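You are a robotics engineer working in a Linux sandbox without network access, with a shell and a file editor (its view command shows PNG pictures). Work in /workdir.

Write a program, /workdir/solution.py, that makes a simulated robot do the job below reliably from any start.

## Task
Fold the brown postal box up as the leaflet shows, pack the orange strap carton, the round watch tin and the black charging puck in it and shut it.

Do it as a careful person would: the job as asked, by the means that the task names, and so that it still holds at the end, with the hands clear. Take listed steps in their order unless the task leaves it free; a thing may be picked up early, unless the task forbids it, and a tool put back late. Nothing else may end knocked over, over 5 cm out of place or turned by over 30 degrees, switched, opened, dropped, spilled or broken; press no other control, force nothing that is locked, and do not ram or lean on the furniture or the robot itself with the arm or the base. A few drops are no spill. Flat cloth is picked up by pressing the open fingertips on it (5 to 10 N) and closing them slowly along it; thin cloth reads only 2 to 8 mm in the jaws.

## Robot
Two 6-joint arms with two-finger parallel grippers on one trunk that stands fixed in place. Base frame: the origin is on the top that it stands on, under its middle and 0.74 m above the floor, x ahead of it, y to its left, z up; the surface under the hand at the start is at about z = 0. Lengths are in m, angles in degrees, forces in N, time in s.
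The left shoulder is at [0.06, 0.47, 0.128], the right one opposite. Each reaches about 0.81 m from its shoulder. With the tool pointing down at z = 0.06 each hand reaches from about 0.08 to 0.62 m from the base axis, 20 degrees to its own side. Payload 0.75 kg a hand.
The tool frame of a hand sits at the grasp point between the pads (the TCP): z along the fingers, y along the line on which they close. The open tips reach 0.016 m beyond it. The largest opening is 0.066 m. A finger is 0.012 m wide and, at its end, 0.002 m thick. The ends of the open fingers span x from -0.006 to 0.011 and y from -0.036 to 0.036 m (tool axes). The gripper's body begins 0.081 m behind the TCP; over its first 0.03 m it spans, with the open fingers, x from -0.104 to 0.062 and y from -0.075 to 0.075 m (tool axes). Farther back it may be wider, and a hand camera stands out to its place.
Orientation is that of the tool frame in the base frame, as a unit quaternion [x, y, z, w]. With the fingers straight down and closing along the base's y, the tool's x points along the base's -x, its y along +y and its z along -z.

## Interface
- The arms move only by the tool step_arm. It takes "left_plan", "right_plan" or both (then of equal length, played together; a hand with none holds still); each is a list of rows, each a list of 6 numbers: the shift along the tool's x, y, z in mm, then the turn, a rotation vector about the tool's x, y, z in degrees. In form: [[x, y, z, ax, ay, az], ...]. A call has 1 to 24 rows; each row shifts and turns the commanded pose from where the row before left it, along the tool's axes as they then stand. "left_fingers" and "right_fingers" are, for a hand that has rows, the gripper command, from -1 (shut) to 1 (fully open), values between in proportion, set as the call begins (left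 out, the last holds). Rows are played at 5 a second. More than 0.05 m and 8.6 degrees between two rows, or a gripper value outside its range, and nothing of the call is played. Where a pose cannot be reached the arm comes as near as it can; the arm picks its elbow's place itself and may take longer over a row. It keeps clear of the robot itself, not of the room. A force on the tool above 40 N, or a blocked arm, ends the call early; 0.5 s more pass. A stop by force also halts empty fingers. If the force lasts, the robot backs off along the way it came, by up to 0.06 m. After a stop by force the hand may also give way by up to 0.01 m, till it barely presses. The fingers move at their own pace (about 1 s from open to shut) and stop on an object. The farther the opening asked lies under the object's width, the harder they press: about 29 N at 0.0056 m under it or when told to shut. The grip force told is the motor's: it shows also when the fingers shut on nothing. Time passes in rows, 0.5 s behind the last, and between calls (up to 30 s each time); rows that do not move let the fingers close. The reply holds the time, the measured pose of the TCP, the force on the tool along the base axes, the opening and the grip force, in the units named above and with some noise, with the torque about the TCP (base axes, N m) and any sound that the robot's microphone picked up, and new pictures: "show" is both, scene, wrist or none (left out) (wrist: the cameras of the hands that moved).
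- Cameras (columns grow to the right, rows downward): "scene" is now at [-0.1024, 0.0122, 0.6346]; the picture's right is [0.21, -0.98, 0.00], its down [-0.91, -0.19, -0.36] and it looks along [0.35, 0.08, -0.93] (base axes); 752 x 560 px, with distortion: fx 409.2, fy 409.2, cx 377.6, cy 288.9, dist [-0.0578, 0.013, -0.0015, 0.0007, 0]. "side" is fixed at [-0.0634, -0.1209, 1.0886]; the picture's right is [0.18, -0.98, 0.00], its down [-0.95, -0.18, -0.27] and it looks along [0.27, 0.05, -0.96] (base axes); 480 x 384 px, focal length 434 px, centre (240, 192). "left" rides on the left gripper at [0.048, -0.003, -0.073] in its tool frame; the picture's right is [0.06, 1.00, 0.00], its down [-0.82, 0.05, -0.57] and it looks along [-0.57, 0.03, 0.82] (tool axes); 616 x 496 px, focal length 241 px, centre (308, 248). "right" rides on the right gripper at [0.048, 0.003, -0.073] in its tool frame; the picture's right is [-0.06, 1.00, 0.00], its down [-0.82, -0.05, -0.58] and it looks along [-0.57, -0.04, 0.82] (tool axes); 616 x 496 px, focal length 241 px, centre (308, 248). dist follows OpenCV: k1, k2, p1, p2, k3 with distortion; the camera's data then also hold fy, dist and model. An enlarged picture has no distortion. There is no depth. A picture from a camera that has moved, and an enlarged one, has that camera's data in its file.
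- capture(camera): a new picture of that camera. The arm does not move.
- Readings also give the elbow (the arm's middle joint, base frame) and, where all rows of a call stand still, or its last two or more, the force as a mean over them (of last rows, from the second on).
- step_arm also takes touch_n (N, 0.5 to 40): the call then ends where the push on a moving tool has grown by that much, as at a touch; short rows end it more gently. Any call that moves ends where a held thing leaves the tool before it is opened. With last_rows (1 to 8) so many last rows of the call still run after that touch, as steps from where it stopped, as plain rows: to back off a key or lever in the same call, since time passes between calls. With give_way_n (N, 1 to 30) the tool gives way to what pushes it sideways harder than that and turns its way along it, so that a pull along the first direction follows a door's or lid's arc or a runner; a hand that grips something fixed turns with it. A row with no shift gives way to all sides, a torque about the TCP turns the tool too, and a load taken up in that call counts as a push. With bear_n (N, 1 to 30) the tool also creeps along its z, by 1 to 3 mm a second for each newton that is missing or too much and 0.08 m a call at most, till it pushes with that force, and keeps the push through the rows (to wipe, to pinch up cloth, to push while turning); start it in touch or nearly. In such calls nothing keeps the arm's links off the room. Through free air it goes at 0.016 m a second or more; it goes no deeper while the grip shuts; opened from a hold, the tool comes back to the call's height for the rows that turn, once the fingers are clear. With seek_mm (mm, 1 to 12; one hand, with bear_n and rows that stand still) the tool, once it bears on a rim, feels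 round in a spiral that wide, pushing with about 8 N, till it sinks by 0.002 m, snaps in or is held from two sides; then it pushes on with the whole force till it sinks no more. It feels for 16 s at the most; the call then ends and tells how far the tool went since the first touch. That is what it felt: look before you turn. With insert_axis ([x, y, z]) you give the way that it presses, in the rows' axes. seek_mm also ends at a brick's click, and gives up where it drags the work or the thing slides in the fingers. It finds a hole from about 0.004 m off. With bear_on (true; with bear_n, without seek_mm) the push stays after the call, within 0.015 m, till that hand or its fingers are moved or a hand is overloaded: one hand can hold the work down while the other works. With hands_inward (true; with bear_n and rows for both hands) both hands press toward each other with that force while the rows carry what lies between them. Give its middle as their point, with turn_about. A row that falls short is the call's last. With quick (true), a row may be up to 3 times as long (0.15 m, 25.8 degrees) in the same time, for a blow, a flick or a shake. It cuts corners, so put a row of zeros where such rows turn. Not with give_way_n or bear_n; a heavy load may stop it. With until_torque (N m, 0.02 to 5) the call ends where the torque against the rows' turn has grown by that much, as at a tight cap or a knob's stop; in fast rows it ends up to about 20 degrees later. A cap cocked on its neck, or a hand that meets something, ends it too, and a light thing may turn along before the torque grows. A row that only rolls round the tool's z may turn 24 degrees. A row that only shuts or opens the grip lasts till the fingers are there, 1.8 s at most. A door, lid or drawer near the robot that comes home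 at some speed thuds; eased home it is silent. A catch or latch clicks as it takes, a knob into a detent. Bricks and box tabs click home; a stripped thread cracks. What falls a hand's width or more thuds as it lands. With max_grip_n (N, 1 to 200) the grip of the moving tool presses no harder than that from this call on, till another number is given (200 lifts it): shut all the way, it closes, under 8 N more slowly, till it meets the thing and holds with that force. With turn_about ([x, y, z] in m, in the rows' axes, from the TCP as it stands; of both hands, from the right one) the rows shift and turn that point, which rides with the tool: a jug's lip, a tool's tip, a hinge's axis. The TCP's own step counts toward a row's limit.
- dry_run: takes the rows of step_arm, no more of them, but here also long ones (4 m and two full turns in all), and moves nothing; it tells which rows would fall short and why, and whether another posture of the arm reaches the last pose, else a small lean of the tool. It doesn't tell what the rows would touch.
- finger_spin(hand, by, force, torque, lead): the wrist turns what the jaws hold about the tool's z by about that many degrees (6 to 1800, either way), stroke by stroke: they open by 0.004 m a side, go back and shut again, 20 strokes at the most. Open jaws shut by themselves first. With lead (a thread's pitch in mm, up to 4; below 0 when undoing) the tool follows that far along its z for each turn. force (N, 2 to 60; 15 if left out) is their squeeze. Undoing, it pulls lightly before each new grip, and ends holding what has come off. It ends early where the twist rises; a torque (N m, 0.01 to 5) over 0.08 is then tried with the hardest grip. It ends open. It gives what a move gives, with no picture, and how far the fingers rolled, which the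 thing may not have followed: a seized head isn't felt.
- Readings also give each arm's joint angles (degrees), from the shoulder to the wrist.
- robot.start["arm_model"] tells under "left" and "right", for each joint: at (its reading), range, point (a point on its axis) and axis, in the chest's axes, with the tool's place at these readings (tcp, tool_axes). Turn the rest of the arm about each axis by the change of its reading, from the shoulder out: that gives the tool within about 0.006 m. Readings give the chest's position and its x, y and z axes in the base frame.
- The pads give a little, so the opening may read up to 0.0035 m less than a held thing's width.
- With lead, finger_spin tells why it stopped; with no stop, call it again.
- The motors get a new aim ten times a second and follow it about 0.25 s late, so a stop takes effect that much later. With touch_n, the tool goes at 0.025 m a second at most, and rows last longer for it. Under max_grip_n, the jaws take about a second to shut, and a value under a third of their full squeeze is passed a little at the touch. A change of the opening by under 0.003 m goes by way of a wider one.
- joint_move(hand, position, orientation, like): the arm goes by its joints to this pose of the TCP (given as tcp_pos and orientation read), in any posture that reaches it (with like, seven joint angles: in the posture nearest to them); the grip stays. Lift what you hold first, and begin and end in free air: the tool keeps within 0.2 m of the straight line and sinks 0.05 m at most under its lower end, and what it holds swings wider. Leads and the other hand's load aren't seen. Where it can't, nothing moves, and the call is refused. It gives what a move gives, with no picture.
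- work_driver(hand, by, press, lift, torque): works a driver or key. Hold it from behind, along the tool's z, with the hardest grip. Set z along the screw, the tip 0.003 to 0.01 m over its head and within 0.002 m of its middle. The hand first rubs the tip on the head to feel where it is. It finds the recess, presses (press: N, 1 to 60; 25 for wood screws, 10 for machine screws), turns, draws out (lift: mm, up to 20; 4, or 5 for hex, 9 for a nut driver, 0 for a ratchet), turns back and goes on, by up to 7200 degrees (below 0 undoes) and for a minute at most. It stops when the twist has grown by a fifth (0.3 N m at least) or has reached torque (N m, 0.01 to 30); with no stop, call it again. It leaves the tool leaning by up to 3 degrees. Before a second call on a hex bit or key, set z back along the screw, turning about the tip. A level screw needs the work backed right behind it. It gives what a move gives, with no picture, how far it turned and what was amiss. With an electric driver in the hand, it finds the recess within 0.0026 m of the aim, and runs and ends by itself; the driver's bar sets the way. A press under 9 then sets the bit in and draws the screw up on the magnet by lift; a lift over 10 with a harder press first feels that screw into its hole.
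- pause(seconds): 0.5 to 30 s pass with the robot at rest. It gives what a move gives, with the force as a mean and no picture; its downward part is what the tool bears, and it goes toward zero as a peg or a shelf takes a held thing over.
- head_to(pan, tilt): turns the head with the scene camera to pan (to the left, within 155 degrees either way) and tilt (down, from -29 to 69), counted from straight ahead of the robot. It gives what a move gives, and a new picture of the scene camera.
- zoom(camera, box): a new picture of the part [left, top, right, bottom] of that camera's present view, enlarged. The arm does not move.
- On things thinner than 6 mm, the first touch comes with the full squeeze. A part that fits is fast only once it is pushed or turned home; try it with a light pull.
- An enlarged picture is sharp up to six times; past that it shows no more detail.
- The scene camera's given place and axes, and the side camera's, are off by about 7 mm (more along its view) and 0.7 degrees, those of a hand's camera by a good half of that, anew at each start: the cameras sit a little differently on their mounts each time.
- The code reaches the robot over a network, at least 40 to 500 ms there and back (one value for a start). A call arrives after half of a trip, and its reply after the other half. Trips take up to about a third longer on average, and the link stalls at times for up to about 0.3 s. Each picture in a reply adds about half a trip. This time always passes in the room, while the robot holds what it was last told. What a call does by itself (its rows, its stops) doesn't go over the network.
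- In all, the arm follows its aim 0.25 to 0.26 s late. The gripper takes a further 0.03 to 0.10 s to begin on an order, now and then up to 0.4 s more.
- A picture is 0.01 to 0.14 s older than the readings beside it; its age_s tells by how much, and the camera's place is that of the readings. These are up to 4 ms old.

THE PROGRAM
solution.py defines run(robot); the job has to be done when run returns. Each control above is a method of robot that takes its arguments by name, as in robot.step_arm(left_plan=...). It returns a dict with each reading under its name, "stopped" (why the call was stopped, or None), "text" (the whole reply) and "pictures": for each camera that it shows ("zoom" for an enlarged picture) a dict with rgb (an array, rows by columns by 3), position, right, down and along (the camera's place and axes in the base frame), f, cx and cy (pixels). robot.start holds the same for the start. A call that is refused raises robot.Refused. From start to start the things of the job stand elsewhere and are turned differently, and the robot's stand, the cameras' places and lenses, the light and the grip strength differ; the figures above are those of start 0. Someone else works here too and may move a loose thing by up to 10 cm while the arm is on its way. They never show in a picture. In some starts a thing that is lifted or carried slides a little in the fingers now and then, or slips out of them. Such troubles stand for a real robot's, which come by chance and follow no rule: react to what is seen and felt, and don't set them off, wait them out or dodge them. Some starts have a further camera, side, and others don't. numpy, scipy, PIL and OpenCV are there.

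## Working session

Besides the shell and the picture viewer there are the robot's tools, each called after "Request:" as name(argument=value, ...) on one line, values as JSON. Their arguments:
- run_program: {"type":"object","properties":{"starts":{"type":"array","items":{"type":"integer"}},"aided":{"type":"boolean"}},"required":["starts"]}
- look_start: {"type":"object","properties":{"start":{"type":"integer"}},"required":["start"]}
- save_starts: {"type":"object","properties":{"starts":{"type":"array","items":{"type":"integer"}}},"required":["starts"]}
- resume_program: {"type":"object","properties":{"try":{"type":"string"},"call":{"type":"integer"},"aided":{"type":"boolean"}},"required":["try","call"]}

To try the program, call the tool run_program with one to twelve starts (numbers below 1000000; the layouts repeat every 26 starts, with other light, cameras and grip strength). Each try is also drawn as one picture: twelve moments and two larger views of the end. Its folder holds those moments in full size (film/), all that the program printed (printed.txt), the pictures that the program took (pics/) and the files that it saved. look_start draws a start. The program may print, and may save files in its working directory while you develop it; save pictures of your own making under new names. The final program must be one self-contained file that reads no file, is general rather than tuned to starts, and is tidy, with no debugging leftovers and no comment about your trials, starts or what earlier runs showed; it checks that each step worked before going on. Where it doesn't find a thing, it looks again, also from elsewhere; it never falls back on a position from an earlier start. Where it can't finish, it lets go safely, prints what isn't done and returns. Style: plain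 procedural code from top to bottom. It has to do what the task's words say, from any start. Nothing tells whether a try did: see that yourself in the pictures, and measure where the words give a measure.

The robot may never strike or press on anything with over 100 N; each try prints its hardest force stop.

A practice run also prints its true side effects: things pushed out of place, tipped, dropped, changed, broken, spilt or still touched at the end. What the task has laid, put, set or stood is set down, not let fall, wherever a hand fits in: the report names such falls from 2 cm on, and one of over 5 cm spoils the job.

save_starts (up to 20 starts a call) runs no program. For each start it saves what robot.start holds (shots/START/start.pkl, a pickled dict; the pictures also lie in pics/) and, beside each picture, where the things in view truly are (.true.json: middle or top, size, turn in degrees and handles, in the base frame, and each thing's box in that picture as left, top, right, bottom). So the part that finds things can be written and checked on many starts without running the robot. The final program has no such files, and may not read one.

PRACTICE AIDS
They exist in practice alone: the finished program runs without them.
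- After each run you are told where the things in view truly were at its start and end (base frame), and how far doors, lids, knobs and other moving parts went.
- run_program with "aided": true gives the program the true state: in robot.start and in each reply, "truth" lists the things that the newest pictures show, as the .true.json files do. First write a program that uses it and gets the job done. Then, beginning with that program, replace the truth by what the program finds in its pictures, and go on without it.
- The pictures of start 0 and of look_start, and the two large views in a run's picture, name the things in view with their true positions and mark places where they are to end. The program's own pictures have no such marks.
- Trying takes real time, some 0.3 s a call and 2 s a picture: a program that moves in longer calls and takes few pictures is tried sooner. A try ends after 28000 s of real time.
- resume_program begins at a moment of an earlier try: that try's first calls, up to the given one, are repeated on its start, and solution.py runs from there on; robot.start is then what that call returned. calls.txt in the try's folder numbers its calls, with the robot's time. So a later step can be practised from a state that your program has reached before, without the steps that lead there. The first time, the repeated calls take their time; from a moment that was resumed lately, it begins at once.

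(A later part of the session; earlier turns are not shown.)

Request:
run_program(starts=[28,29,43,44,46,47,48,49,50,51,36,38], aided=true)

```text
start 28: the program ran to its end; ended at 1199 s after 735 calls; force stops 0; side effects: none; picture: runs/061_start28/film.png
truly, at the start (base frame, m): brown postal box middle [0.17, 0.017, 0.002], turned -178.0 degrees; orange strap carton middle [0.225, 0.329, 0.013], turned 174.0 degrees; brown postal box inside top [0.17, 0.015, 0.003], turned -178.0 degrees; round watch tin middle [0.214, 0.254, 0.014], turned 171.0 degrees; black charging puck middle [0.235, 0.4, 0.013], turned 171.0 degrees; goods tray middle [0.225, 0.329, 0.006], turned 171.0 degrees; brown postal box lid flap middle [0.181, -0.255, 0.002], turned to 0.0 degrees (shut 90.0, open 0.0); brown postal box left lid wing middle [0.278, -0.168, 0.002], turned to 0.0 degrees (shut 90.0, open 0.0); brown postal box lid middle [0.177, -0.169, 0.002], turned to 0.0 degrees (shut 90.0, open 0.0); postal box leaflet middle [0.415, -0.057, 0.133], turned -84.0 degrees; brown postal box inner wall middle [0.164, 0.167, 0.002], turned to 0.0 degrees (shut 90.0, open 0.0); brown postal box left front ear middle [0.276, 0.119, 0.002], turned to -0.0 degrees (shut 90.0, open 0.0); brown postal box wall top middle [0.165, 0.14, 0.002], turned to -0.0 degrees (shut 90.0, open 0.0)
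truly, at the end (base frame, m): brown postal box middle [0.159, 0.01, 0.002], turned -179.0 degrees; orange strap carton middle [0.153, 0.009, 0.012], turned 90.0 degrees; brown postal box inside top [0.159, 0.009, 0.003], turned -179.0 degrees; round watch tin middle [0.202, -0.002, 0.013], turned -132.0 degrees; black charging puck middle [0.109, -0.003, 0.012], turned -133.0 degrees; goods tray middle [0.225, 0.329, 0.006], turned 172.0 degrees; brown postal box wall top middle [0.159, 0.079, 0.05], turned to 90.7 degrees (shut 90.0, open 0.0); brown postal box left front ear middle [0.216, 0.079, 0.026], turned to 89.6 degrees (shut 90.0, open 0.0); brown postal box front wall middle [0.159, 0.082, 0.026], turned to 89.4 degrees (shut 90.0, open 0.0); brown postal box inner wall middle [0.159, 0.075, 0.026], turned to 88.4 degrees (shut 90.0, open 0.0); brown postal box lid flap middle [0.159, 0.071, 0.031], turned to 87.4 degrees (shut 90.0, open 0.0); brown postal box right front ear middle [0.102, 0.078, 0.025], turned to 89.6 degrees (shut 90.0, open 0.0); brown postal box left back ear middle [0.22, -0.058, 0.026], turned to 89.4 degrees (shut 90.0, open 0.0); brown postal box back wall middle [0.16, -0.062, 0.026], turned to 87.3 degrees (shut 90.0, open 0.0); postal box leaflet middle [0.432, -0.058, 0.133], turned -87.0 degrees; brown postal box right back ear middle [0.101, -0.059, 0.025], turned to 89.4 degrees (shut 90.0, open 0.0)
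truly, parts that move: brown postal box lid flap turns from 90 (shut) to 0 (open) degrees: 0 at the start, -43.6 to 118.4 on the way, 87.4 at the end; brown postal box left lid wing turns from 90 (shut) to 0 (open) degrees: 0 at the start, 0 to 150.8 on the way, 89.3 at the end; brown postal box lid turns from 90 (shut) to 0 (open) degrees: 0 at the start, -10.5 to 92.2 on the way, 92.2 at the end; brown postal box inner wall turns from 90 (shut) to 0 (open) degrees: 0 at the start, -0.6 to 110 on the way, 88.4 at the end; brown postal box left front ear turns from 90 (shut) to 0 (open) degrees: -0 at the start, -6.5 to 145.4 on the way, 89.6 at the end; brown postal box wall top turns from 90 (shut) to 0 (open) degrees: -0 at the start, -1 to 97 on the way, 90.7 at the end; brown postal box right lid wing turns from 90 (shut) to 0 (open) degrees: 0 at the start, -0.5 to 147.8 on the way, 87.9 at the end; brown postal box front wall turns from 90 (shut) to 0 (open) degrees: -0 at the start, -0.2 to 90.5 on the way, 89.4 at the end
== mark 10 call 735 t 1199.0

start 29: the program ran to its end; ended at 1175 s after 722 calls; force stops 1, the hardest at 45 N; side effects: none; picture: runs/061_start29/film.png
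truly, at the start (base frame, m): brown postal box middle [0.176, -0.099, 0.002], turned -176.0 degrees; orange strap carton middle [0.183, 0.29, 0.013], turned -73.0 degrees; brown postal box inside top [0.176, -0.101, 0.003], turned -176.0 degrees; round watch tin middle [0.257, 0.308, 0.014], turned -76.0 degrees; black charging puck middle [0.113, 0.273, 0.013], turned -76.0 degrees; brown postal box left lid wing middle [0.289, -0.28, 0.002], turned to 0.0 degrees (shut 90.0, open 0.0); brown postal box lid flap middle [0.196, -0.37, 0.002], turned to 0.0 degrees (shut 90.0, open 0.0); brown postal box lid middle [0.189, -0.285, 0.002], turned to 0.0 degrees (shut 90.0, open 0.0); brown postal box left back ear middle [0.293, -0.186, 0.002], turned to 0.0 degrees (shut 90.0, open 0.0); goods tray middle [0.183, 0.29, 0.006], turned -76.0 degrees; postal box leaflet middle [0.416, -0.119, 0.133], turned -92.0 degrees; brown postal box back wall middle [0.183, -0.194, 0.002], turned to -0.0 degrees (shut 90.0, open 0.0); brown postal box right lid wing middle [0.09, -0.295, 0.002], turned to 0.0 degrees (shut 90.0, open 0.0); brown postal box left side middle [0.286, -0.091, 0.002], turned to 0.0 degrees (shut 90.0, open 0.0)
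truly, at the end (base frame, m): brown postal box middle [0.154, 0.016, 0.002], turned -180.0 degrees; orange strap carton middle [0.148, 0.014, 0.012], turned -90.0 degrees; brown postal box inside top [0.154, 0.014, 0.003], turned -180.0 degrees; round watch tin middle [0.198, 0.002, 0.013], turned -21.0 degrees; black charging puck middle [0.104, 0.003, 0.012], turned -21.0 degrees; goods tray middle [0.183, 0.29, 0.006], turned -76.0 degrees; brown postal box wall top middle [0.154, 0.084, 0.05], turned to 87.6 degrees (shut 90.0, open 0.0); postal box leaflet middle [0.427, -0.108, 0.133], turned -90.0 degrees; brown postal box left front ear middle [0.211, 0.084, 0.026], turned to 89.6 degrees (shut 90.0, open 0.0); brown postal box front wall middle [0.154, 0.088, 0.026], turned to 89.4 degrees (shut 90.0, open 0.0); brown postal box inner wall middle [0.154, 0.08, 0.026], turned to 91.6 degrees (shut 90.0, open 0.0); brown postal box lid flap middle [0.154, 0.076, 0.024], turned to 85.8 degrees (shut 90.0, open 0.0); brown postal box right front ear middle [0.096, 0.084, 0.026], turned to 89.6 degrees (shut 90.0, open 0.0); brown postal box left back ear middle [0.213, -0.053, 0.026], turned to 89.5 degrees (shut 90.0, open 0.0); brown postal box back wall middle [0.154, -0.057, 0.026], turned to 88.4 degrees (shut 90.0, open 0.0); brown postal box right back ear middle [0.094, -0.053, 0.025], turned to 89.5 degrees (shut 90.0, open 0.0)
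truly, parts that move: brown postal box left lid wing turns from 90 (shut) to 0 (open) degrees: 0 at the start, 0 to 150.2 on the way, 88.9 at the end; brown postal box lid flap turns from 90 (shut) to 0 (open) degrees: 0 at the start, -44.8 to 119.2 on the way, 85.8 at the end; brown postal box lid turns from 90 (shut) to 0 (open) degrees: 0 at the start, -6.1 to 94.1 on the way, 94.1 at the end; brown postal box left back ear turns from 90 (shut) to 0 (open) degrees: 0 at the start, -6.8 to 147.1 on the way, 89.5 at the end; brown postal box back wall turns from 90 (shut) to 0 (open) degrees: -0 at the start, -1.9 to 90.6 on the way, 88.4 at the end; brown postal box right lid wing turns from 90 (shut) to 0 (open) degrees: 0 at the start, -0.5 to 151.2 on the way, 89.6 at the end; brown postal box left side turns from 90 (shut) to 0 (open) degrees: 0 at the start, 0 to 139.4 on the way, 89.6 at the end; brown postal box right back ear turns from 90 (shut) to 0 (open) degrees: 0 at the start, -5.5 to 147.3 on the way, 89.5 at the end
== mark 10 call 722 t 1174.5

start 43: the program ran to its end; ended at 1239 s after 787 calls; force stops 1, the hardest at 41 N; side effects: none; picture: runs/061_start43/film.png
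truly, at the start (base frame, m): brown postal box middle [0.164, -0.075, 0.002], turned 172.0 degrees; orange strap carton middle [0.293, 0.273, 0.013], turned -98.0 degrees; brown postal box inside top [0.164, -0.076, 0.003], turned 172.0 degrees; round watch tin middle [0.367, 0.258, 0.014], turned -101.0 degrees; black charging puck middle [0.222, 0.287, 0.013], turned -101.0 degrees; goods tray middle [0.293, 0.273, 0.006], turned -101.0 degrees; brown postal box left lid wing middle [0.238, -0.276, 0.002], turned to 0.0 degrees (shut 90.0, open 0.0); brown postal box lid flap middle [0.128, -0.345, 0.002], turned to 0.0 degrees (shut 90.0, open 0.0); postal box leaflet middle [0.442, -0.125, 0.133], turned -95.0 degrees; brown postal box left back ear middle [0.261, -0.184, 0.002], turned to 0.0 degrees (shut 90.0, open 0.0); brown postal box lid middle [0.139, -0.259, 0.002], turned to 0.0 degrees (shut 90.0, open 0.0); brown postal box inner wall middle [0.184, 0.074, 0.002], turned to 0.0 degrees (shut 90.0, open 0.0); brown postal box back wall middle [0.151, -0.17, 0.002], turned to -0.0 degrees (shut 90.0, open 0.0); brown postal box wall top middle [0.18, 0.047, 0.002], turned to -0.0 degrees (shut 90.0, open 0.0); brown postal box left side middle [0.274, -0.089, 0.002], turned to 0.0 degrees (shut 90.0, open 0.0)
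truly, at the end (base frame, m): brown postal box middle [0.15, 0.02, 0.002], turned -180.0 degrees; orange strap carton middle [0.143, 0.021, 0.012], turned -89.0 degrees; brown postal box inside top [0.15, 0.019, 0.003], turned -180.0 degrees; round watch tin middle [0.191, 0.009, 0.013], turned -46.0 degrees; black charging puck middle [0.102, 0.007, 0.012], turned -46.0 degrees; goods tray middle [0.292, 0.273, 0.006], turned -101.0 degrees; brown postal box wall top middle [0.15, 0.089, 0.049], turned to 94.8 degrees (shut 90.0, open 0.0); brown postal box left front ear middle [0.207, 0.089, 0.026], turned to 89.6 degrees (shut 90.0, open 0.0); postal box leaflet middle [0.442, -0.125, 0.133], turned -95.0 degrees; brown postal box front wall middle [0.15, 0.092, 0.026], turned to 89.4 degrees (shut 90.0, open 0.0); brown postal box inner wall middle [0.15, 0.085, 0.025], turned to 84.3 degrees (shut 90.0, open 0.0); brown postal box lid flap middle [0.15, 0.081, 0.026], turned to 85.5 degrees (shut 90.0, open 0.0); brown postal box right front ear middle [0.093, 0.089, 0.025], turned to 89.6 degrees (shut 90.0, open 0.0); brown postal box left back ear middle [0.21, -0.048, 0.026], turned to 89.4 degrees (shut 90.0, open 0.0); brown postal box back wall middle [0.15, -0.052, 0.026], turned to 87.5 degrees (shut 90.0, open 0.0); brown postal box left side middle [0.236, 0.021, 0.026], turned to 89.8 degrees (shut 90.0, open 0.0)
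truly, parts that move: brown postal box left lid wing turns from 90 (shut) to 0 (open) degrees: 0 at the start, -0.3 to 151.6 on the way, 89.3 at the end; brown postal box lid flap turns from 90 (shut) to 0 (open) degrees: 0 at the start, -45.2 to 119.4 on the way, 85.5 at the end; brown postal box left back ear turns from 90 (shut) to 0 (open) degrees: 0 at the start, -5.2 to 145.7 on the way, 89.4 at the end; brown postal box lid turns from 90 (shut) to 0 (open) degrees: 0 at the start, -8.6 to 94.1 on the way, 94.1 at the end; brown postal box inner wall turns from 90 (shut) to 0 (open) degrees: 0 at the start, -0.7 to 109.2 on the way, 84.3 at the end; brown postal box back wall turns from 90 (shut) to 0 (open) degrees: -0 at the start, -2.2 to 90.6 on the way, 87.5 at the end; brown postal box wall top turns from 90 (shut) to 0 (open) degrees: -0 at the start, -2.7 to 113.8 on the way, 94.8 at the end; brown postal box left side turns from 90 (shut) to 0 (open) degrees: 0 at the start, 0 to 138.1 on the way, 89.8 at the end
== mark 10 call 787 t 1239.3

start 44: the program ran to its end; ended at 1099 s after 686 calls; force stops 0; side effects: none; picture: runs/061_start44/film.png
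truly, at the start (base frame, m): brown postal box middle [0.157, -0.11, 0.002], turned -170.0 degrees; orange strap carton middle [0.134, 0.251, 0.013], turned -66.0 degrees; brown postal box inside top [0.157, -0.112, 0.003], turned -170.0 degrees; round watch tin middle [0.205, 0.278, 0.014], turned -69.0 degrees; black charging puck middle [0.067, 0.225, 0.013], turned -69.0 degrees; brown postal box left front ear middle [0.248, 0.005, 0.002], turned to -0.0 degrees (shut 90.0, open 0.0); brown postal box left side middle [0.266, -0.09, 0.002], turned to 0.0 degrees (shut 90.0, open 0.0); postal box leaflet middle [0.464, -0.079, 0.133], turned -106.0 degrees; brown postal box front wall middle [0.14, -0.016, 0.002], turned to -0.0 degrees (shut 90.0, open 0.0); brown postal box wall top middle [0.135, 0.011, 0.002], turned to -0.0 degrees (shut 90.0, open 0.0); brown postal box inner wall middle [0.13, 0.037, 0.002], turned to 0.0 degrees (shut 90.0, open 0.0); brown postal box left back ear middle [0.282, -0.184, 0.002], turned to 0.0 degrees (shut 90.0, open 0.0); brown postal box back wall middle [0.174, -0.204, 0.002], turned to -0.0 degrees (shut 90.0, open 0.0); brown postal box right front ear middle [0.031, -0.034, 0.002], turned to -0.0 degrees (shut 90.0, open 0.0); brown postal box right side middle [0.048, -0.13, 0.002], turned to 0.0 degrees (shut 90.0, open 0.0); goods tray middle [0.134, 0.251, 0.006], turned -69.0 degrees
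truly, at the end (base frame, m): brown postal box middle [0.151, 0.016, 0.002], turned 179.0 degrees; orange strap carton middle [0.145, 0.015, 0.012], turned -91.0 degrees; brown postal box inside top [0.151, 0.014, 0.003], turned 179.0 degrees; round watch tin middle [0.191, 0.003, 0.013], turned -13.0 degrees; black charging puck middle [0.104, 0.004, 0.012], turned -14.0 degrees; goods tray middle [0.134, 0.251, 0.006], turned -69.0 degrees; brown postal box wall top middle [0.152, 0.085, 0.05], turned to 86.3 degrees (shut 90.0, open 0.0); brown postal box left front ear middle [0.209, 0.084, 0.026], turned to 89.6 degrees (shut 90.0, open 0.0); brown postal box front wall middle [0.152, 0.088, 0.026], turned to 89.4 degrees (shut 90.0, open 0.0); brown postal box inner wall middle [0.152, 0.081, 0.026], turned to 92.8 degrees (shut 90.0, open 0.0); brown postal box lid flap middle [0.151, 0.077, 0.028], turned to 89.2 degrees (shut 90.0, open 0.0); brown postal box right front ear middle [0.094, 0.085, 0.026], turned to 89.6 degrees (shut 90.0, open 0.0); brown postal box left back ear middle [0.21, -0.053, 0.026], turned to 89.6 degrees (shut 90.0, open 0.0); brown postal box back wall middle [0.15, -0.056, 0.026], turned to 89.9 degrees (shut 90.0, open 0.0); brown postal box right back ear middle [0.09, -0.052, 0.026], turned to 89.6 degrees (shut 90.0, open 0.0); postal box leaflet middle [0.466, -0.078, 0.133], turned -105.0 degrees
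truly, parts that move: brown postal box left front ear turns from 90 (shut) to 0 (open) degrees: -0 at the start, -5.5 to 147.9 on the way, 89.6 at the end; brown postal box left side turns from 90 (shut) to 0 (open) degrees: 0 at the start, 0 to 138.5 on the way, 89.2 at the end; brown postal box front wall turns from 90 (shut) to 0 (open) degrees: -0 at the start, -0.2 to 91.1 on the way, 89.4 at the end; brown postal box wall top turns from 90 (shut) to 0 (open) degrees: -0 at the start, -0.3 to 95 on the way, 86.3 at the end; brown postal box inner wall turns from 90 (shut) to 0 (open) degrees: 0 at the start, -0.6 to 110.5 on the way, 92.8 at the end; brown postal box left back ear turns from 90 (shut) to 0 (open) degrees: 0 at the start, -5.7 to 147.5 on the way, 89.6 at the end; brown postal box back wall turns from 90 (shut) to 0 (open) degrees: -0 at the start, -0.9 to 90.5 on the way, 89.9 at the end; brown postal box right front ear turns from 90 (shut) to 0 (open) degrees: -0 at the start, -3.9 to 147.2 on the way, 89.6 at the end
== mark 10 call 686 t 1099.3

start 46: the program ran to its end; ended at 1176 s after 752 calls; force stops 2, the hardest at 49 N; side effects: none; picture: runs/061_start46/film.png
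truly, at the start (base frame, m): brown postal box middle [0.187, -0.013, 0.002], turned -179.0 degrees; orange strap carton middle [0.147, 0.282, 0.013], turned 74.0 degrees; brown postal box inside top [0.188, -0.015, 0.003], turned -179.0 degrees; round watch tin middle [0.075, 0.307, 0.014], turned 71.0 degrees; black charging puck middle [0.215, 0.259, 0.013], turned 71.0 degrees; brown postal box lid flap middle [0.191, -0.285, 0.002], turned to 0.0 degrees (shut 90.0, open 0.0); brown postal box left lid wing middle [0.29, -0.201, 0.002], turned to 0.0 degrees (shut 90.0, open 0.0); brown postal box lid middle [0.19, -0.199, 0.002], turned to 0.0 degrees (shut 90.0, open 0.0); postal box leaflet middle [0.434, -0.097, 0.133], turned -100.0 degrees; goods tray middle [0.147, 0.282, 0.006], turned 71.0 degrees; brown postal box left back ear middle [0.299, -0.107, 0.002], turned to 0.0 degrees (shut 90.0, open 0.0); brown postal box inner wall middle [0.185, 0.137, 0.002], turned to 0.0 degrees (shut 90.0, open 0.0)
truly, at the end (base frame, m): brown postal box middle [0.155, 0.016, 0.002], turned 180.0 degrees; orange strap carton middle [0.149, 0.015, 0.012], turned 90.0 degrees; brown postal box inside top [0.155, 0.014, 0.003], turned 180.0 degrees; round watch tin middle [0.197, 0.003, 0.013], turned 126.0 degrees; black charging puck middle [0.108, 0.004, 0.012], turned 125.0 degrees; goods tray middle [0.147, 0.282, 0.006], turned 71.0 degrees; brown postal box wall top middle [0.155, 0.085, 0.05], turned to 89.7 degrees (shut 90.0, open 0.0); brown postal box left front ear middle [0.213, 0.084, 0.026], turned to 89.6 degrees (shut 90.0, open 0.0); brown postal box front wall middle [0.155, 0.088, 0.026], turned to 89.4 degrees (shut 90.0, open 0.0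); brown postal box inner wall middle [0.155, 0.081, 0.026], turned to 89.4 degrees (shut 90.0, open 0.0); brown postal box lid flap middle [0.155, 0.076, 0.025], turned to 84.9 degrees (shut 90.0, open 0.0); brown postal box right front ear middle [0.098, 0.085, 0.026], turned to 89.6 degrees (shut 90.0, open 0.0); brown postal box left back ear middle [0.215, -0.053, 0.026], turned to 89.4 degrees (shut 90.0, open 0.0); brown postal box back wall middle [0.155, -0.057, 0.026], turned to 87.5 degrees (shut 90.0, open 0.0); postal box leaflet middle [0.447, -0.083, 0.133], turned -97.0 degrees; brown postal box right back ear middle [0.095, -0.052, 0.026], turned to 89.4 degrees (shut 90.0, open 0.0)
truly, parts that move: brown postal box lid flap turns from 90 (shut) to 0 (open) degrees: 0 at the start, -29 to 119.2 on the way, 84.9 at the end; brown postal box left lid wing turns from 90 (shut) to 0 (open) degrees: 0 at the start, 0 to 149.8 on the way, 88.7 at the end; brown postal box lid turns from 90 (shut) to 0 (open) degrees: 0 at the start, -6.4 to 94.8 on the way, 94.8 at the end; brown postal box left back ear turns from 90 (shut) to 0 (open) degrees: 0 at the start, -6.1 to 147.4 on the way, 89.4 at the end; brown postal box inner wall turns from 90 (shut) to 0 (open) degrees: 0 at the start, -0.2 to 108.4 on the way, 89.4 at the end; brown postal box right lid wing turns from 90 (shut) to 0 (open) degrees: 0 at the start, 0 to 149.8 on the way, 88.7 at the end; brown postal box back wall turns from 90 (shut) to 0 (open) degrees: -0 at the start, -1.1 to 90.6 on the way, 87.5 at the end; brown postal box wall top turns from 90 (shut) to 0 (open) degrees: -0 at the start, -0.3 to 98.4 on the way, 89.7 at the end
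== mark 10 call 752 t 1175.8

start 47: the program ran to its end; ended at 1127 s after 711 calls; force stops 0; side effects: none; picture: runs/061_start47/film.png
truly, at the start (base frame, m): brown postal box middle [0.207, -0.096, 0.002], turned -177.0 degrees; orange strap carton middle [0.127, 0.244, 0.013], turned 83.0 degrees; brown postal box inside top [0.207, -0.098, 0.003], turned -177.0 degrees; round watch tin middle [0.053, 0.258, 0.014], turned 80.0 degrees; black charging puck middle [0.198, 0.232, 0.013], turned 80.0 degrees; brown postal box lid flap middle [0.223, -0.368, 0.002], turned to 0.0 degrees (shut 90.0, open 0.0); brown postal box left lid wing middle [0.318, -0.279, 0.002], turned to 0.0 degrees (shut 90.0, open 0.0); brown postal box lid middle [0.218, -0.282, 0.002], turned to 0.0 degrees (shut 90.0, open 0.0); brown postal box left back ear middle [0.323, -0.185, 0.002], turned to 0.0 degrees (shut 90.0, open 0.0); goods tray middle [0.127, 0.244, 0.006], turned 80.0 degrees; brown postal box right lid wing middle [0.118, -0.291, 0.002], turned to 0.0 degrees (shut 90.0, open 0.0); brown postal box back wall middle [0.212, -0.192, 0.002], turned to -0.0 degrees (shut 90.0, open 0.0); postal box leaflet middle [0.461, -0.103, 0.133], turned -93.0 degrees; brown postal box left side middle [0.317, -0.09, 0.002], turned to 0.0 degrees (shut 90.0, open 0.0); brown postal box right back ear middle [0.102, -0.198, 0.002], turned to 0.0 degrees (shut 90.0, open 0.0)
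truly, at the end (base frame, m): brown postal box middle [0.157, 0.017, 0.002], turned 179.0 degrees; orange strap carton middle [0.151, 0.017, 0.012], turned 89.0 degrees; brown postal box inside top [0.157, 0.016, 0.003], turned 179.0 degrees; round watch tin middle [0.199, 0.005, 0.013], turned 135.0 degrees; black charging puck middle [0.11, 0.005, 0.012], turned 134.0 degrees; goods tray middle [0.127, 0.244, 0.006], turned 80.0 degrees; brown postal box wall top middle [0.158, 0.086, 0.05], turned to 90.1 degrees (shut 90.0, open 0.0); brown postal box left front ear middle [0.216, 0.085, 0.026], turned to 89.6 degrees (shut 90.0, open 0.0); brown postal box front wall middle [0.158, 0.089, 0.026], turned to 89.4 degrees (shut 90.0, open 0.0); brown postal box inner wall middle [0.158, 0.082, 0.026], turned to 89.1 degrees (shut 90.0, open 0.0); brown postal box lid flap middle [0.158, 0.078, 0.031], turned to 87.3 degrees (shut 90.0, open 0.0); brown postal box right front ear middle [0.101, 0.087, 0.026], turned to 89.6 degrees (shut 90.0, open 0.0); postal box leaflet middle [0.461, -0.103, 0.133], turned -93.0 degrees; brown postal box left back ear middle [0.216, -0.052, 0.026], turned to 89.4 degrees (shut 90.0, open 0.0); brown postal box back wall middle [0.156, -0.055, 0.026], turned to 87.3 degrees (shut 90.0, open 0.0); brown postal box right back ear middle [0.097, -0.05, 0.026], turned to 89.4 degrees (shut 90.0, open 0.0)
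truly, parts that move: brown postal box lid flap turns from 90 (shut) to 0 (open) degrees: 0 at the start, -29.9 to 118.1 on the way, 87.3 at the end; brown postal box left lid wing turns from 90 (shut) to 0 (open) degrees: 0 at the start, 0 to 148.8 on the way, 87.8 at the end; brown postal box lid turns from 90 (shut) to 0 (open) degrees: 0 at the start, -8.5 to 92.2 on the way, 92.2 at the end; brown postal box left back ear turns from 90 (shut) to 0 (open) degrees: 0 at the start, -5.6 to 147.2 on the way, 89.4 at the end; brown postal box right lid wing turns from 90 (shut) to 0 (open) degrees: 0 at the start, 0 to 149.6 on the way, 88.1 at the end; brown postal box back wall turns from 90 (shut) to 0 (open) degrees: -0 at the start, -1.6 to 90.5 on the way, 87.3 at the end; brown postal box left side turns from 90 (shut) to 0 (open) degrees: 0 at the start, 0 to 138.4 on the way, 89.6 at the end; brown postal box right back ear turns from 90 (shut) to 0 (open) degrees: 0 at the start, -5.6 to 148.2 on the way, 89.4 at the end
== mark 10 call 711 t 1126.8

start 48: the program ran to its end; ended at 1141 s after 732 calls; force stops 0; side effects: none; picture: runs/061_start48/film.png
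truly, at the start (base frame, m): brown postal box middle [0.169, -0.034, 0.002], turned 172.0 degrees; orange strap carton middle [0.156, 0.303, 0.013], turned 98.0 degrees; brown postal box inside top [0.169, -0.036, 0.003], turned 172.0 degrees; round watch tin middle [0.08, 0.296, 0.014], turned 95.0 degrees; black charging puck middle [0.228, 0.309, 0.013], turned 95.0 degrees; brown postal box left lid wing middle [0.241, -0.236, 0.002], turned to 0.0 degrees (shut 90.0, open 0.0); goods tray middle [0.156, 0.303, 0.006], turned 95.0 degrees; brown postal box lid flap middle [0.13, -0.303, 0.002], turned to 0.0 degrees (shut 90.0, open 0.0); brown postal box left back ear middle [0.265, -0.144, 0.002], turned to 0.0 degrees (shut 90.0, open 0.0); brown postal box lid middle [0.143, -0.218, 0.002], turned to 0.0 degrees (shut 90.0, open 0.0); brown postal box inner wall middle [0.191, 0.115, 0.002], turned to 0.0 degrees (shut 90.0, open 0.0)
truly, at the end (base frame, m): brown postal box middle [0.157, 0.015, 0.002], turned -180.0 degrees; orange strap carton middle [0.15, 0.014, 0.012], turned 90.0 degrees; brown postal box inside top [0.157, 0.013, 0.003], turned -180.0 degrees; round watch tin middle [0.199, 0.003, 0.013], turned 149.0 degrees; black charging puck middle [0.11, 0.002, 0.012], turned 159.0 degrees; goods tray middle [0.156, 0.303, 0.006], turned 95.0 degrees; brown postal box wall top middle [0.156, 0.083, 0.05], turned to 86.0 degrees (shut 90.0, open 0.0); brown postal box left front ear middle [0.214, 0.084, 0.026], turned to 89.6 degrees (shut 90.0, open 0.0); brown postal box front wall middle [0.156, 0.087, 0.026], turned to 89.4 degrees (shut 90.0, open 0.0); brown postal box inner wall middle [0.156, 0.08, 0.026], turned to 93.1 degrees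 (shut 90.0, open 0.0); brown postal box lid flap middle [0.156, 0.076, 0.03], turned to 88.2 degrees (shut 90.0, open 0.0); brown postal box right front ear middle [0.099, 0.083, 0.026], turned to 89.6 degrees (shut 90.0, open 0.0); brown postal box left back ear middle [0.217, -0.053, 0.026], turned to 89.5 degrees (shut 90.0, open 0.0); brown postal box back wall middle [0.157, -0.057, 0.026], turned to 88.5 degrees (shut 90.0, open 0.0); brown postal box right back ear middle [0.098, -0.054, 0.026], turned to 89.5 degrees (shut 90.0, open 0.0); brown postal box left side middle [0.243, 0.016, 0.026], turned to 89.2 degrees (shut 90.0, open 0.0)
truly, parts that move: brown postal box left lid wing turns from 90 (shut) to 0 (open) degrees: 0 at the start, 0 to 148.3 on the way, 87.9 at the end; brown postal box lid flap turns from 90 (shut) to 0 (open) degrees: 0 at the start, -28.2 to 118.7 on the way, 88.2 at the end; brown postal box left back ear turns from 90 (shut) to 0 (open) degrees: 0 at the start, -5.8 to 147.6 on the way, 89.5 at the end; brown postal box lid turns from 90 (shut) to 0 (open) degrees: 0 at the start, -9.8 to 91.6 on the way, 91.6 at the end; brown postal box inner wall turns from 90 (shut) to 0 (open) degrees: 0 at the start, -0.1 to 108.8 on the way, 93.1 at the end; brown postal box right lid wing turns from 90 (shut) to 0 (open) degrees: 0 at the start, 0 to 147.1 on the way, 87.8 at the end; brown postal box back wall turns from 90 (shut) to 0 (open) degrees: -0 at the start, -2.2 to 90.5 on the way, 88.5 at the end; brown postal box wall top turns from 90 (shut) to 0 (open) degrees: -0 at the start, -0.8 to 86.8 on the way, 86 at the end
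   # end dbox 1,-4,0 L=89 Lf=90 Rf=90 Lb=90 Rb=90 F=89 T=86 I=93 B=88 flap=88

start 49: the program ran to its end; ended at 1327 s after 689 calls; force stops 0; side effects: none; picture: runs/061_start49/film.png
truly, at the start (base frame, m): brown postal box middle [0.201, -0.112, 0.002], turned -170.0 degrees; orange strap carton middle [0.278, 0.338, 0.013], turned 28.0 degrees; brown postal box inside top [0.202, -0.113, 0.003], turned -170.0 degrees; round watch tin middle [0.246, 0.406, 0.014], turned 25.0 degrees; black charging puck middle [0.308, 0.272, 0.013], turned 25.0 degrees; brown postal box lid flap middle [0.251, -0.379, 0.002], turned to 0.0 degrees (shut 90.0, open 0.0); brown postal box left lid wing middle [0.334, -0.279, 0.002], turned to 0.0 degrees (shut 90.0, open 0.0); goods tray middle [0.278, 0.338, 0.006], turned 25.0 degrees; brown postal box lid middle [0.235, -0.295, 0.002], turned to 0.0 degrees (shut 90.0, open 0.0); brown postal box left back ear middle [0.327, -0.185, 0.002], turned to 0.0 degrees (shut 90.0, open 0.0); brown postal box right lid wing middle [0.137, -0.316, 0.002], turned to 0.0 degrees (shut 90.0, open 0.0); brown postal box back wall middle [0.219, -0.206, 0.002], turned to -0.0 degrees (shut 90.0, open 0.0); brown postal box right back ear middle [0.11, -0.225, 0.002], turned to 0.0 degrees (shut 90.0, open 0.0); postal box leaflet middle [0.441, -0.057, 0.133], turned -82.0 degrees; brown postal box left side middle [0.31, -0.091, 0.002], turned to 0.0 degrees (shut 90.0, open 0.0)
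truly, at the end (base frame, m): brown postal box middle [0.149, 0.017, 0.002], turned 179.0 degrees; orange strap carton middle [0.143, 0.016, 0.012], turned -91.0 degrees; brown postal box inside top [0.149, 0.015, 0.003], turned 179.0 degrees; round watch tin middle [0.189, 0.004, 0.013], turned 79.0 degrees; black charging puck middle [0.1, 0.008, 0.012], turned 79.0 degrees; goods tray middle [0.278, 0.338, 0.006], turned 25.0 degrees; brown postal box wall top middle [0.151, 0.086, 0.05], turned to 88.8 degrees (shut 90.0, open 0.0); brown postal box left front ear middle [0.208, 0.084, 0.026], turned to 89.6 degrees (shut 90.0, open 0.0); brown postal box front wall middle [0.151, 0.089, 0.026], turned to 89.4 degrees (shut 90.0, open 0.0); brown postal box inner wall middle [0.15, 0.082, 0.026], turned to 90.3 degrees (shut 90.0, open 0.0); brown postal box lid flap middle [0.15, 0.078, 0.029], turned to 87.0 degrees (shut 90.0, open 0.0); brown postal box right front ear middle [0.093, 0.087, 0.026], turned to 89.6 degrees (shut 90.0, open 0.0); brown postal box left back ear middle [0.207, -0.053, 0.026], turned to 89.4 degrees (shut 90.0, open 0.0); brown postal box back wall middle [0.147, -0.055, 0.026], turned to 87.7 degrees (shut 90.0, open 0.0); postal box leaflet middle [0.441, -0.057, 0.133], turned -82.0 degrees; brown postal box right back ear middle [0.088, -0.05, 0.025], turned to 89.4 degrees (shut 90.0, open 0.0)
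truly, parts that move: brown postal box lid flap turns from 90 (shut) to 0 (open) degrees: 0 at the start, -43.2 to 118.7 on the way, 87 at the end; brown postal box left lid wing turns from 90 (shut) to 0 (open) degrees: 0 at the start, 0 to 151.5 on the way, 89.9 at the end; brown postal box lid turns from 90 (shut) to 0 (open) degrees: 0 at the start, -11.7 to 92.7 on the way, 92.7 at the end; brown postal box left back ear turns from 90 (shut) to 0 (open) degrees: 0 at the start, -5.9 to 146.7 on the way, 89.4 at the end; brown postal box right lid wing turns from 90 (shut) to 0 (open) degrees: 0 at the start, -0.4 to 150.1 on the way, 89.1 at the end; brown postal box back wall turns from 90 (shut) to 0 (open) degrees: -0 at the start, -1.6 to 90.5 on the way, 87.7 at the end; brown postal box right back ear turns from 90 (shut) to 0 (open) degrees: 0 at the start, -4.2 to 147 on the way, 89.4 at the end; brown postal box left side turns from 90 (shut) to 0 (open) degrees: 0 at the start, 0 to 138.6 on the way, 89.3 at the end
== mark 10 call 689 t 1327.0

start 50: the program ran to its end; ended at 1238 s after 793 calls; force stops 0; side effects: none; picture: runs/061_start50/film.png
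truly, at the start (base frame, m): brown postal box middle [0.202, -0.09, 0.002], turned 168.0 degrees; orange strap carton middle [0.289, 0.238, 0.013], turned 89.0 degrees; brown postal box inside top [0.202, -0.092, 0.003], turned 168.0 degrees; round watch tin middle [0.213, 0.244, 0.014], turned 86.0 degrees; black charging puck middle [0.361, 0.233, 0.013], turned 86.0 degrees; postal box leaflet middle [0.474, -0.091, 0.133], turned -85.0 degrees; brown postal box left front ear middle [0.33, -0.018, 0.002], turned to -0.0 degrees (shut 90.0, open 0.0); brown postal box left side middle [0.31, -0.113, 0.002], turned to 0.0 degrees (shut 90.0, open 0.0); brown postal box front wall middle [0.222, 0.004, 0.002], turned to -0.0 degrees (shut 90.0, open 0.0); brown postal box wall top middle [0.228, 0.031, 0.002], turned to -0.0 degrees (shut 90.0, open 0.0); brown postal box left back ear middle [0.29, -0.206, 0.002], turned to 0.0 degrees (shut 90.0, open 0.0); brown postal box inner wall middle [0.233, 0.057, 0.002], turned to 0.0 degrees (shut 90.0, open 0.0); brown postal box back wall middle [0.182, -0.184, 0.002], turned to -0.0 degrees (shut 90.0, open 0.0); goods tray middle [0.289, 0.238, 0.006], turned 86.0 degrees; brown postal box right front ear middle [0.114, 0.029, 0.002], turned to -0.0 degrees (shut 90.0, open 0.0); brown postal box left lid wing middle [0.26, -0.296, 0.002], turned to 0.0 degrees (shut 90.0, open 0.0)
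truly, at the end (base frame, m): brown postal box middle [0.162, 0.015, 0.002], turned 179.0 degrees; orange strap carton middle [0.155, 0.015, 0.012], turned 89.0 degrees; brown postal box inside top [0.162, 0.013, 0.003], turned 179.0 degrees; round watch tin middle [0.204, 0.002, 0.013], turned 140.0 degrees; black charging puck middle [0.115, 0.004, 0.012], turned 139.0 degrees; goods tray middle [0.289, 0.238, 0.006], turned 86.0 degrees; brown postal box wall top middle [0.163, 0.083, 0.05], turned to 88.0 degrees (shut 90.0, open 0.0); brown postal box left front ear middle [0.221, 0.082, 0.026], turned to 89.6 degrees (shut 90.0, open 0.0); brown postal box front wall middle [0.164, 0.087, 0.026], turned to 89.4 degrees (shut 90.0, open 0.0); brown postal box inner wall middle [0.163, 0.08, 0.026], turned to 91.2 degrees (shut 90.0, open 0.0); brown postal box lid flap middle [0.163, 0.076, 0.026], turned to 87.7 degrees (shut 90.0, open 0.0); brown postal box right front ear middle [0.106, 0.085, 0.026], turned to 89.6 degrees (shut 90.0, open 0.0); brown postal box left back ear middle [0.22, -0.055, 0.026], turned to 89.5 degrees (shut 90.0, open 0.0); postal box leaflet middle [0.477, -0.098, 0.133], turned -86.0 degrees; brown postal box back wall middle [0.16, -0.057, 0.026], turned to 89.2 degrees (shut 90.0, open 0.0); brown postal box right back ear middle [0.101, -0.052, 0.026], turned to 89.5 degrees (shut 90.0, open 0.0)
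truly, parts that move: brown postal box left front ear turns from 90 (shut) to 0 (open) degrees: -0 at the start, -6.2 to 146.9 on the way, 89.6 at the end; brown postal box left side turns from 90 (shut) to 0 (open) degrees: 0 at the start, 0 to 138.9 on the way, 89.3 at the end; brown postal box front wall turns from 90 (shut) to 0 (open) degrees: -0 at the start, -0.3 to 90.5 on the way, 89.4 at the end; brown postal box wall top turns from 90 (shut) to 0 (open) degrees: -0 at the start, -0.4 to 94.4 on the way, 88 at the end; brown postal box left back ear turns from 90 (shut) to 0 (open) degrees: 0 at the start, -6.4 to 147.7 on the way, 89.5 at the end; brown postal box inner wall turns from 90 (shut) to 0 (open) degrees: 0 at the start, -0.6 to 103.4 on the way, 91.2 at the end; brown postal box back wall turns from 90 (shut) to 0 (open) degrees: -0 at the start, -1.9 to 90.6 on the way, 89.2 at the end; brown postal box right front ear turns from 90 (shut) to 0 (open) degrees: -0 at the start, -5.7 to 148.1 on the way, 89.6 at the end
== mark 10 call 793 t 1238.2

start 51: the program ran to its end; ended at 1300 s after 755 calls; force stops 0; side effects: none; picture: runs/061_start51/film.png
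truly, at the start (base frame, m): brown postal box middle [0.166, -0.02, 0.002], turned -165.0 degrees; orange strap carton middle [0.276, 0.355, 0.013], turned -177.0 degrees; brown postal box inside top [0.166, -0.022, 0.003], turned -165.0 degrees; round watch tin middle [0.277, 0.279, 0.014], turned -180.0 degrees; black charging puck middle [0.276, 0.427, 0.013], turned -180.0 degrees; goods tray middle [0.276, 0.355, 0.006], turned -180.0 degrees; brown postal box lid flap middle [0.238, -0.283, 0.002], turned to 0.0 degrees (shut 90.0, open 0.0); brown postal box left lid wing middle [0.312, -0.176, 0.002], turned to 0.0 degrees (shut 90.0, open 0.0); brown postal box lid middle [0.215, -0.2, 0.002], turned to 0.0 degrees (shut 90.0, open 0.0); brown postal box left front ear middle [0.247, 0.103, 0.002], turned to -0.0 degrees (shut 90.0, open 0.0); postal box leaflet middle [0.486, 0.041, 0.133], turned -92.0 degrees; brown postal box right lid wing middle [0.119, -0.229, 0.002], turned to 0.0 degrees (shut 90.0, open 0.0); brown postal box inner wall middle [0.126, 0.125, 0.002], turned to 0.0 degrees (shut 90.0, open 0.0); brown postal box wall top middle [0.133, 0.099, 0.002], turned to -0.0 degrees (shut 90.0, open 0.0); brown postal box front wall middle [0.14, 0.072, 0.002], turned to -0.0 degrees (shut 90.0, open 0.0); brown postal box left back ear middle [0.298, -0.083, 0.002], turned to 0.0 degrees (shut 90.0, open 0.0)
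truly, at the end (base frame, m): brown postal box middle [0.151, 0.019, 0.002], turned 179.0 degrees; orange strap carton middle [0.145, 0.018, 0.012], turned 89.0 degrees; brown postal box inside top [0.151, 0.017, 0.003], turned 179.0 degrees; round watch tin middle [0.191, 0.007, 0.013], turned -124.0 degrees; black charging puck middle [0.1, 0.005, 0.012], turned -125.0 degrees; goods tray middle [0.276, 0.355, 0.006], turned -180.0 degrees; brown postal box wall top middle [0.152, 0.088, 0.05], turned to 84.3 degrees (shut 90.0, open 0.0); brown postal box left front ear middle [0.209, 0.087, 0.026], turned to 89.6 degrees (shut 90.0, open 0.0); brown postal box front wall middle [0.152, 0.091, 0.026], turned to 89.4 degrees (shut 90.0, open 0.0); brown postal box inner wall middle [0.152, 0.084, 0.027], turned to 94.8 degrees (shut 90.0, open 0.0); brown postal box lid flap middle [0.152, 0.08, 0.026], turned to 86.5 degrees (shut 90.0, open 0.0); brown postal box right front ear middle [0.094, 0.088, 0.026], turned to 89.6 degrees (shut 90.0, open 0.0); brown postal box left back ear middle [0.21, -0.05, 0.026], turned to 89.5 degrees (shut 90.0, open 0.0); brown postal box back wall middle [0.15, -0.053, 0.026], turned to 88.3 degrees (shut 90.0, open 0.0); brown postal box right back ear middle [0.091, -0.049, 0.026], turned to 89.5 degrees (shut 90.0, open 0.0); brown postal box left side middle [0.238, 0.018, 0.026], turned to 89.4 degrees (shut 90.0, open 0.0)
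truly, parts that move: brown postal box lid flap turns from 90 (shut) to 0 (open) degrees: 0 at the start, -43.6 to 119 on the way, 86.5 at the end; brown postal box left lid wing turns from 90 (shut) to 0 (open) degrees: 0 at the start, 0 to 151 on the way, 89.2 at the end; brown postal box lid turns from 90 (shut) to 0 (open) degrees: 0 at the start, -5.6 to 93.4 on the way, 93.4 at the end; brown postal box left front ear turns from 90 (shut) to 0 (open) degrees: -0 at the start, -6 to 146.3 on the way, 89.6 at the end; brown postal box right lid wing turns from 90 (shut) to 0 (open) degrees: 0 at the start, 0 to 150.6 on the way, 89.2 at the end; brown postal box inner wall turns from 90 (shut) to 0 (open) degrees: 0 at the start, -0.4 to 109.7 on the way, 94.8 at the end; brown postal box wall top turns from 90 (shut) to 0 (open) degrees: -0 at the start, -0.3 to 89.5 on the way, 84.3 at the end; brown postal box front wall turns from 90 (shut) to 0 (open) degrees: -0 at the start, -0.2 to 91.1 on the way, 89.4 at the end
== mark 10 call 755 t 1300.0

start 36: the program ran to its end; ended at 783 s after 498 calls; force stops 5, the hardest at 48 N; side effects: none; picture: runs/061_start36/film.png
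truly, at the start (base frame, m): brown postal box middle [0.17, -0.081, 0.002], turned 174.0 degrees; orange strap carton middle [0.146, 0.276, 0.013], turned -53.0 degrees; brown postal box inside top [0.17, -0.082, 0.003], turned 174.0 degrees; round watch tin middle [0.209, 0.318, 0.014], turned -56.0 degrees; black charging puck middle [0.086, 0.235, 0.013], turned -56.0 degrees; brown postal box left lid wing middle [0.251, -0.279, 0.002], turned to 0.0 degrees (shut 90.0, open 0.0); brown postal box lid flap middle [0.143, -0.352, 0.002], turned to 0.0 degrees (shut 90.0, open 0.0); brown postal box left back ear middle [0.27, -0.186, 0.002], turned to 0.0 degrees (shut 90.0, open 0.0); brown postal box lid middle [0.152, -0.266, 0.002], turned to 0.0 degrees (shut 90.0, open 0.0); goods tray middle [0.146, 0.276, 0.006], turned -56.0 degrees; postal box leaflet middle [0.408, -0.066, 0.133], turned -90.0 degrees; brown postal box back wall middle [0.161, -0.176, 0.002], turned to -0.0 degrees (shut 90.0, open 0.0); brown postal box left side middle [0.28, -0.092, 0.002], turned to 0.0 degrees (shut 90.0, open 0.0); brown postal box right lid wing middle [0.052, -0.259, 0.002], turned to 0.0 degrees (shut 90.0, open 0.0)
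truly, at the end (base frame, m): brown postal box middle [0.166, 0.014, 0.002], turned 179.0 degrees; orange strap carton middle [0.146, 0.276, 0.013], turned -53.0 degrees; brown postal box inside top [0.166, 0.013, 0.003], turned 179.0 degrees; round watch tin middle [0.209, 0.318, 0.014], turned -56.0 degrees; black charging puck middle [0.086, 0.235, 0.013], turned -56.0 degrees; goods tray middle [0.146, 0.276, 0.006], turned -56.0 degrees; brown postal box lid flap middle [0.161, -0.258, 0.002], turned to 0.1 degrees (shut 90.0, open 0.0); brown postal box left lid wing middle [0.262, -0.177, 0.002], turned to 0.4 degrees (shut 90.0, open 0.0); brown postal box lid middle [0.162, -0.172, 0.002], turned to -0.0 degrees (shut 90.0, open 0.0); brown postal box right lid wing middle [0.062, -0.173, 0.002], turned to 0.3 degrees (shut 90.0, open 0.0); brown postal box wall top middle [0.167, 0.083, 0.05], turned to 87.8 degrees (shut 90.0, open 0.0); brown postal box left front ear middle [0.224, 0.082, 0.025], turned to 89.6 degrees (shut 90.0, open 0.0); brown postal box front wall middle [0.167, 0.086, 0.026], turned to 89.4 degrees (shut 90.0, open 0.0); brown postal box inner wall middle [0.167, 0.079, 0.026], turned to 91.3 degrees (shut 90.0, open 0.0); brown postal box right front ear middle [0.11, 0.084, 0.025], turned to 89.6 degrees (shut 90.0, open 0.0); brown postal box back wall middle [0.164, -0.082, 0.002], turned to -0.0 degrees (shut 90.0, open 0.0)
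truly, parts that move: brown postal box left lid wing turns from 90 (shut) to 0 (open) degrees: 0 at the start, 0 to 0.5 on the way, 0.4 at the end; brown postal box lid flap turns from 90 (shut) to 0 (open) degrees: 0 at the start, 0 to 0.5 on the way, 0.1 at the end; brown postal box left back ear turns from 90 (shut) to 0 (open) degrees: 0 at the start, -6.3 to 146.9 on the way, 85.4 at the end; brown postal box lid turns from 90 (shut) to 0 (open) degrees: 0 at the start, -0.3 to 0.6 on the way, -0 at the end; brown postal box back wall turns from 90 (shut) to 0 (open) degrees: -0 at the start, -1 to 1.1 on the way, -0 at the end; brown postal box left side turns from 90 (shut) to 0 (open) degrees: 0 at the start, 0 to 138.8 on the way, 90.2 at the end; brown postal box right lid wing turns from 90 (shut) to 0 (open) degrees: 0 at the start, 0 to 0.4 on the way, 0.3 at the end; brown postal box right back ear turns from 90 (shut) to 0 (open) degrees: 0 at the start, -5.6 to 147.2 on the way, 85.6 at the end
   # end dbox 0,-1,0 Lf=90 Rf=90 F=89 T=88 I=91

start 38: the program ran to its end; ended at 1369 s after 707 calls; force stops 0; side effects: none; picture: runs/061_start38/film.png
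truly, at the start (base frame, m): brown postal box middle [0.156, -0.047, 0.002], turned 177.0 degrees; orange strap carton middle [0.115, 0.276, 0.013], turned -77.0 degrees; brown postal box inside top [0.155, -0.049, 0.003], turned 177.0 degrees; round watch tin middle [0.19, 0.289, 0.014], turned -80.0 degrees; black charging puck middle [0.044, 0.264, 0.013], turned -80.0 degrees; goods tray middle [0.115, 0.276, 0.006], turned -80.0 degrees; brown postal box left lid wing middle [0.244, -0.242, 0.002], turned to 0.0 degrees (shut 90.0, open 0.0); brown postal box lid flap middle [0.139, -0.319, 0.002], turned to 0.0 degrees (shut 90.0, open 0.0); brown postal box lid middle [0.144, -0.233, 0.002], turned to 0.0 degrees (shut 90.0, open 0.0); brown postal box left back ear middle [0.26, -0.149, 0.002], turned to 0.0 degrees (shut 90.0, open 0.0); brown postal box inner wall middle [0.165, 0.102, 0.002], turned to 0.0 degrees (shut 90.0, open 0.0); brown postal box wall top middle [0.163, 0.076, 0.002], turned to -0.0 degrees (shut 90.0, open 0.0); brown postal box left front ear middle [0.272, 0.043, 0.002], turned to -0.0 degrees (shut 90.0, open 0.0); postal box leaflet middle [0.426, 0.008, 0.133], turned -86.0 degrees; brown postal box front wall middle [0.161, 0.048, 0.002], turned to -0.0 degrees (shut 90.0, open 0.0)
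truly, at the end (base frame, m): brown postal box middle [0.151, 0.015, 0.002], turned 179.0 degrees; orange strap carton middle [0.144, 0.014, 0.012], turned -90.0 degrees; brown postal box inside top [0.151, 0.013, 0.003], turned 179.0 degrees; round watch tin middle [0.192, 0.003, 0.013], turned -25.0 degrees; black charging puck middle [0.103, 0.002, 0.012], turned -25.0 degrees; goods tray middle [0.115, 0.276, 0.006], turned -80.0 degrees; brown postal box wall top middle [0.151, 0.083, 0.05], turned to 91.0 degrees (shut 90.0, open 0.0); brown postal box left front ear middle [0.209, 0.083, 0.026], turned to 89.6 degrees (shut 90.0, open 0.0); brown postal box front wall middle [0.152, 0.087, 0.026], turned to 89.4 degrees (shut 90.0, open 0.0); brown postal box inner wall middle [0.151, 0.08, 0.026], turned to 88.1 degrees (shut 90.0, open 0.0); brown postal box lid flap middle [0.151, 0.075, 0.026], turned to 85.5 degrees (shut 90.0, open 0.0); brown postal box right front ear middle [0.094, 0.084, 0.025], turned to 89.6 degrees (shut 90.0, open 0.0); brown postal box left back ear middle [0.209, -0.054, 0.026], turned to 89.4 degrees (shut 90.0, open 0.0); brown postal box back wall middle [0.15, -0.058, 0.026], turned to 87.5 degrees (shut 90.0, open 0.0); brown postal box right back ear middle [0.09, -0.053, 0.025], turned to 89.4 degrees (shut 90.0, open 0.0); brown postal box left side middle [0.237, 0.014, 0.026], turned to 89.5 degrees (shut 90.0, open 0.0)
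truly, parts that move: brown postal box left lid wing turns from 90 (shut) to 0 (open) degrees: 0 at the start, 0 to 151 on the way, 89.5 at the end; brown postal box lid flap turns from 90 (shut) to 0 (open) degrees: 0 at the start, -42.6 to 117.9 on the way, 85.5 at the end; brown postal box lid turns from 90 (shut) to 0 (open) degrees: 0 at the start, -11 to 94.2 on the way, 94.2 at the end; brown postal box left back ear turns from 90 (shut) to 0 (open) degrees: 0 at the start, -5.2 to 147.4 on the way, 89.4 at the end; brown postal box inner wall turns from 90 (shut) to 0 (open) degrees: 0 at the start, -0.1 to 108.9 on the way, 88.1 at the end; brown postal box wall top turns from 90 (shut) to 0 (open) degrees: -0 at the start, -0.3 to 95.8 on the way, 91 at the end; brown postal box left front ear turns from 90 (shut) to 0 (open) degrees: -0 at the start, -5 to 147.4 on the way, 89.6 at the end; brown postal box front wall turns from 90 (shut) to 0 (open) degrees: -0 at the start, -0.2 to 90.2 on the way, 89.4 at the end
== mark 10 call 707 t 1368.4
```

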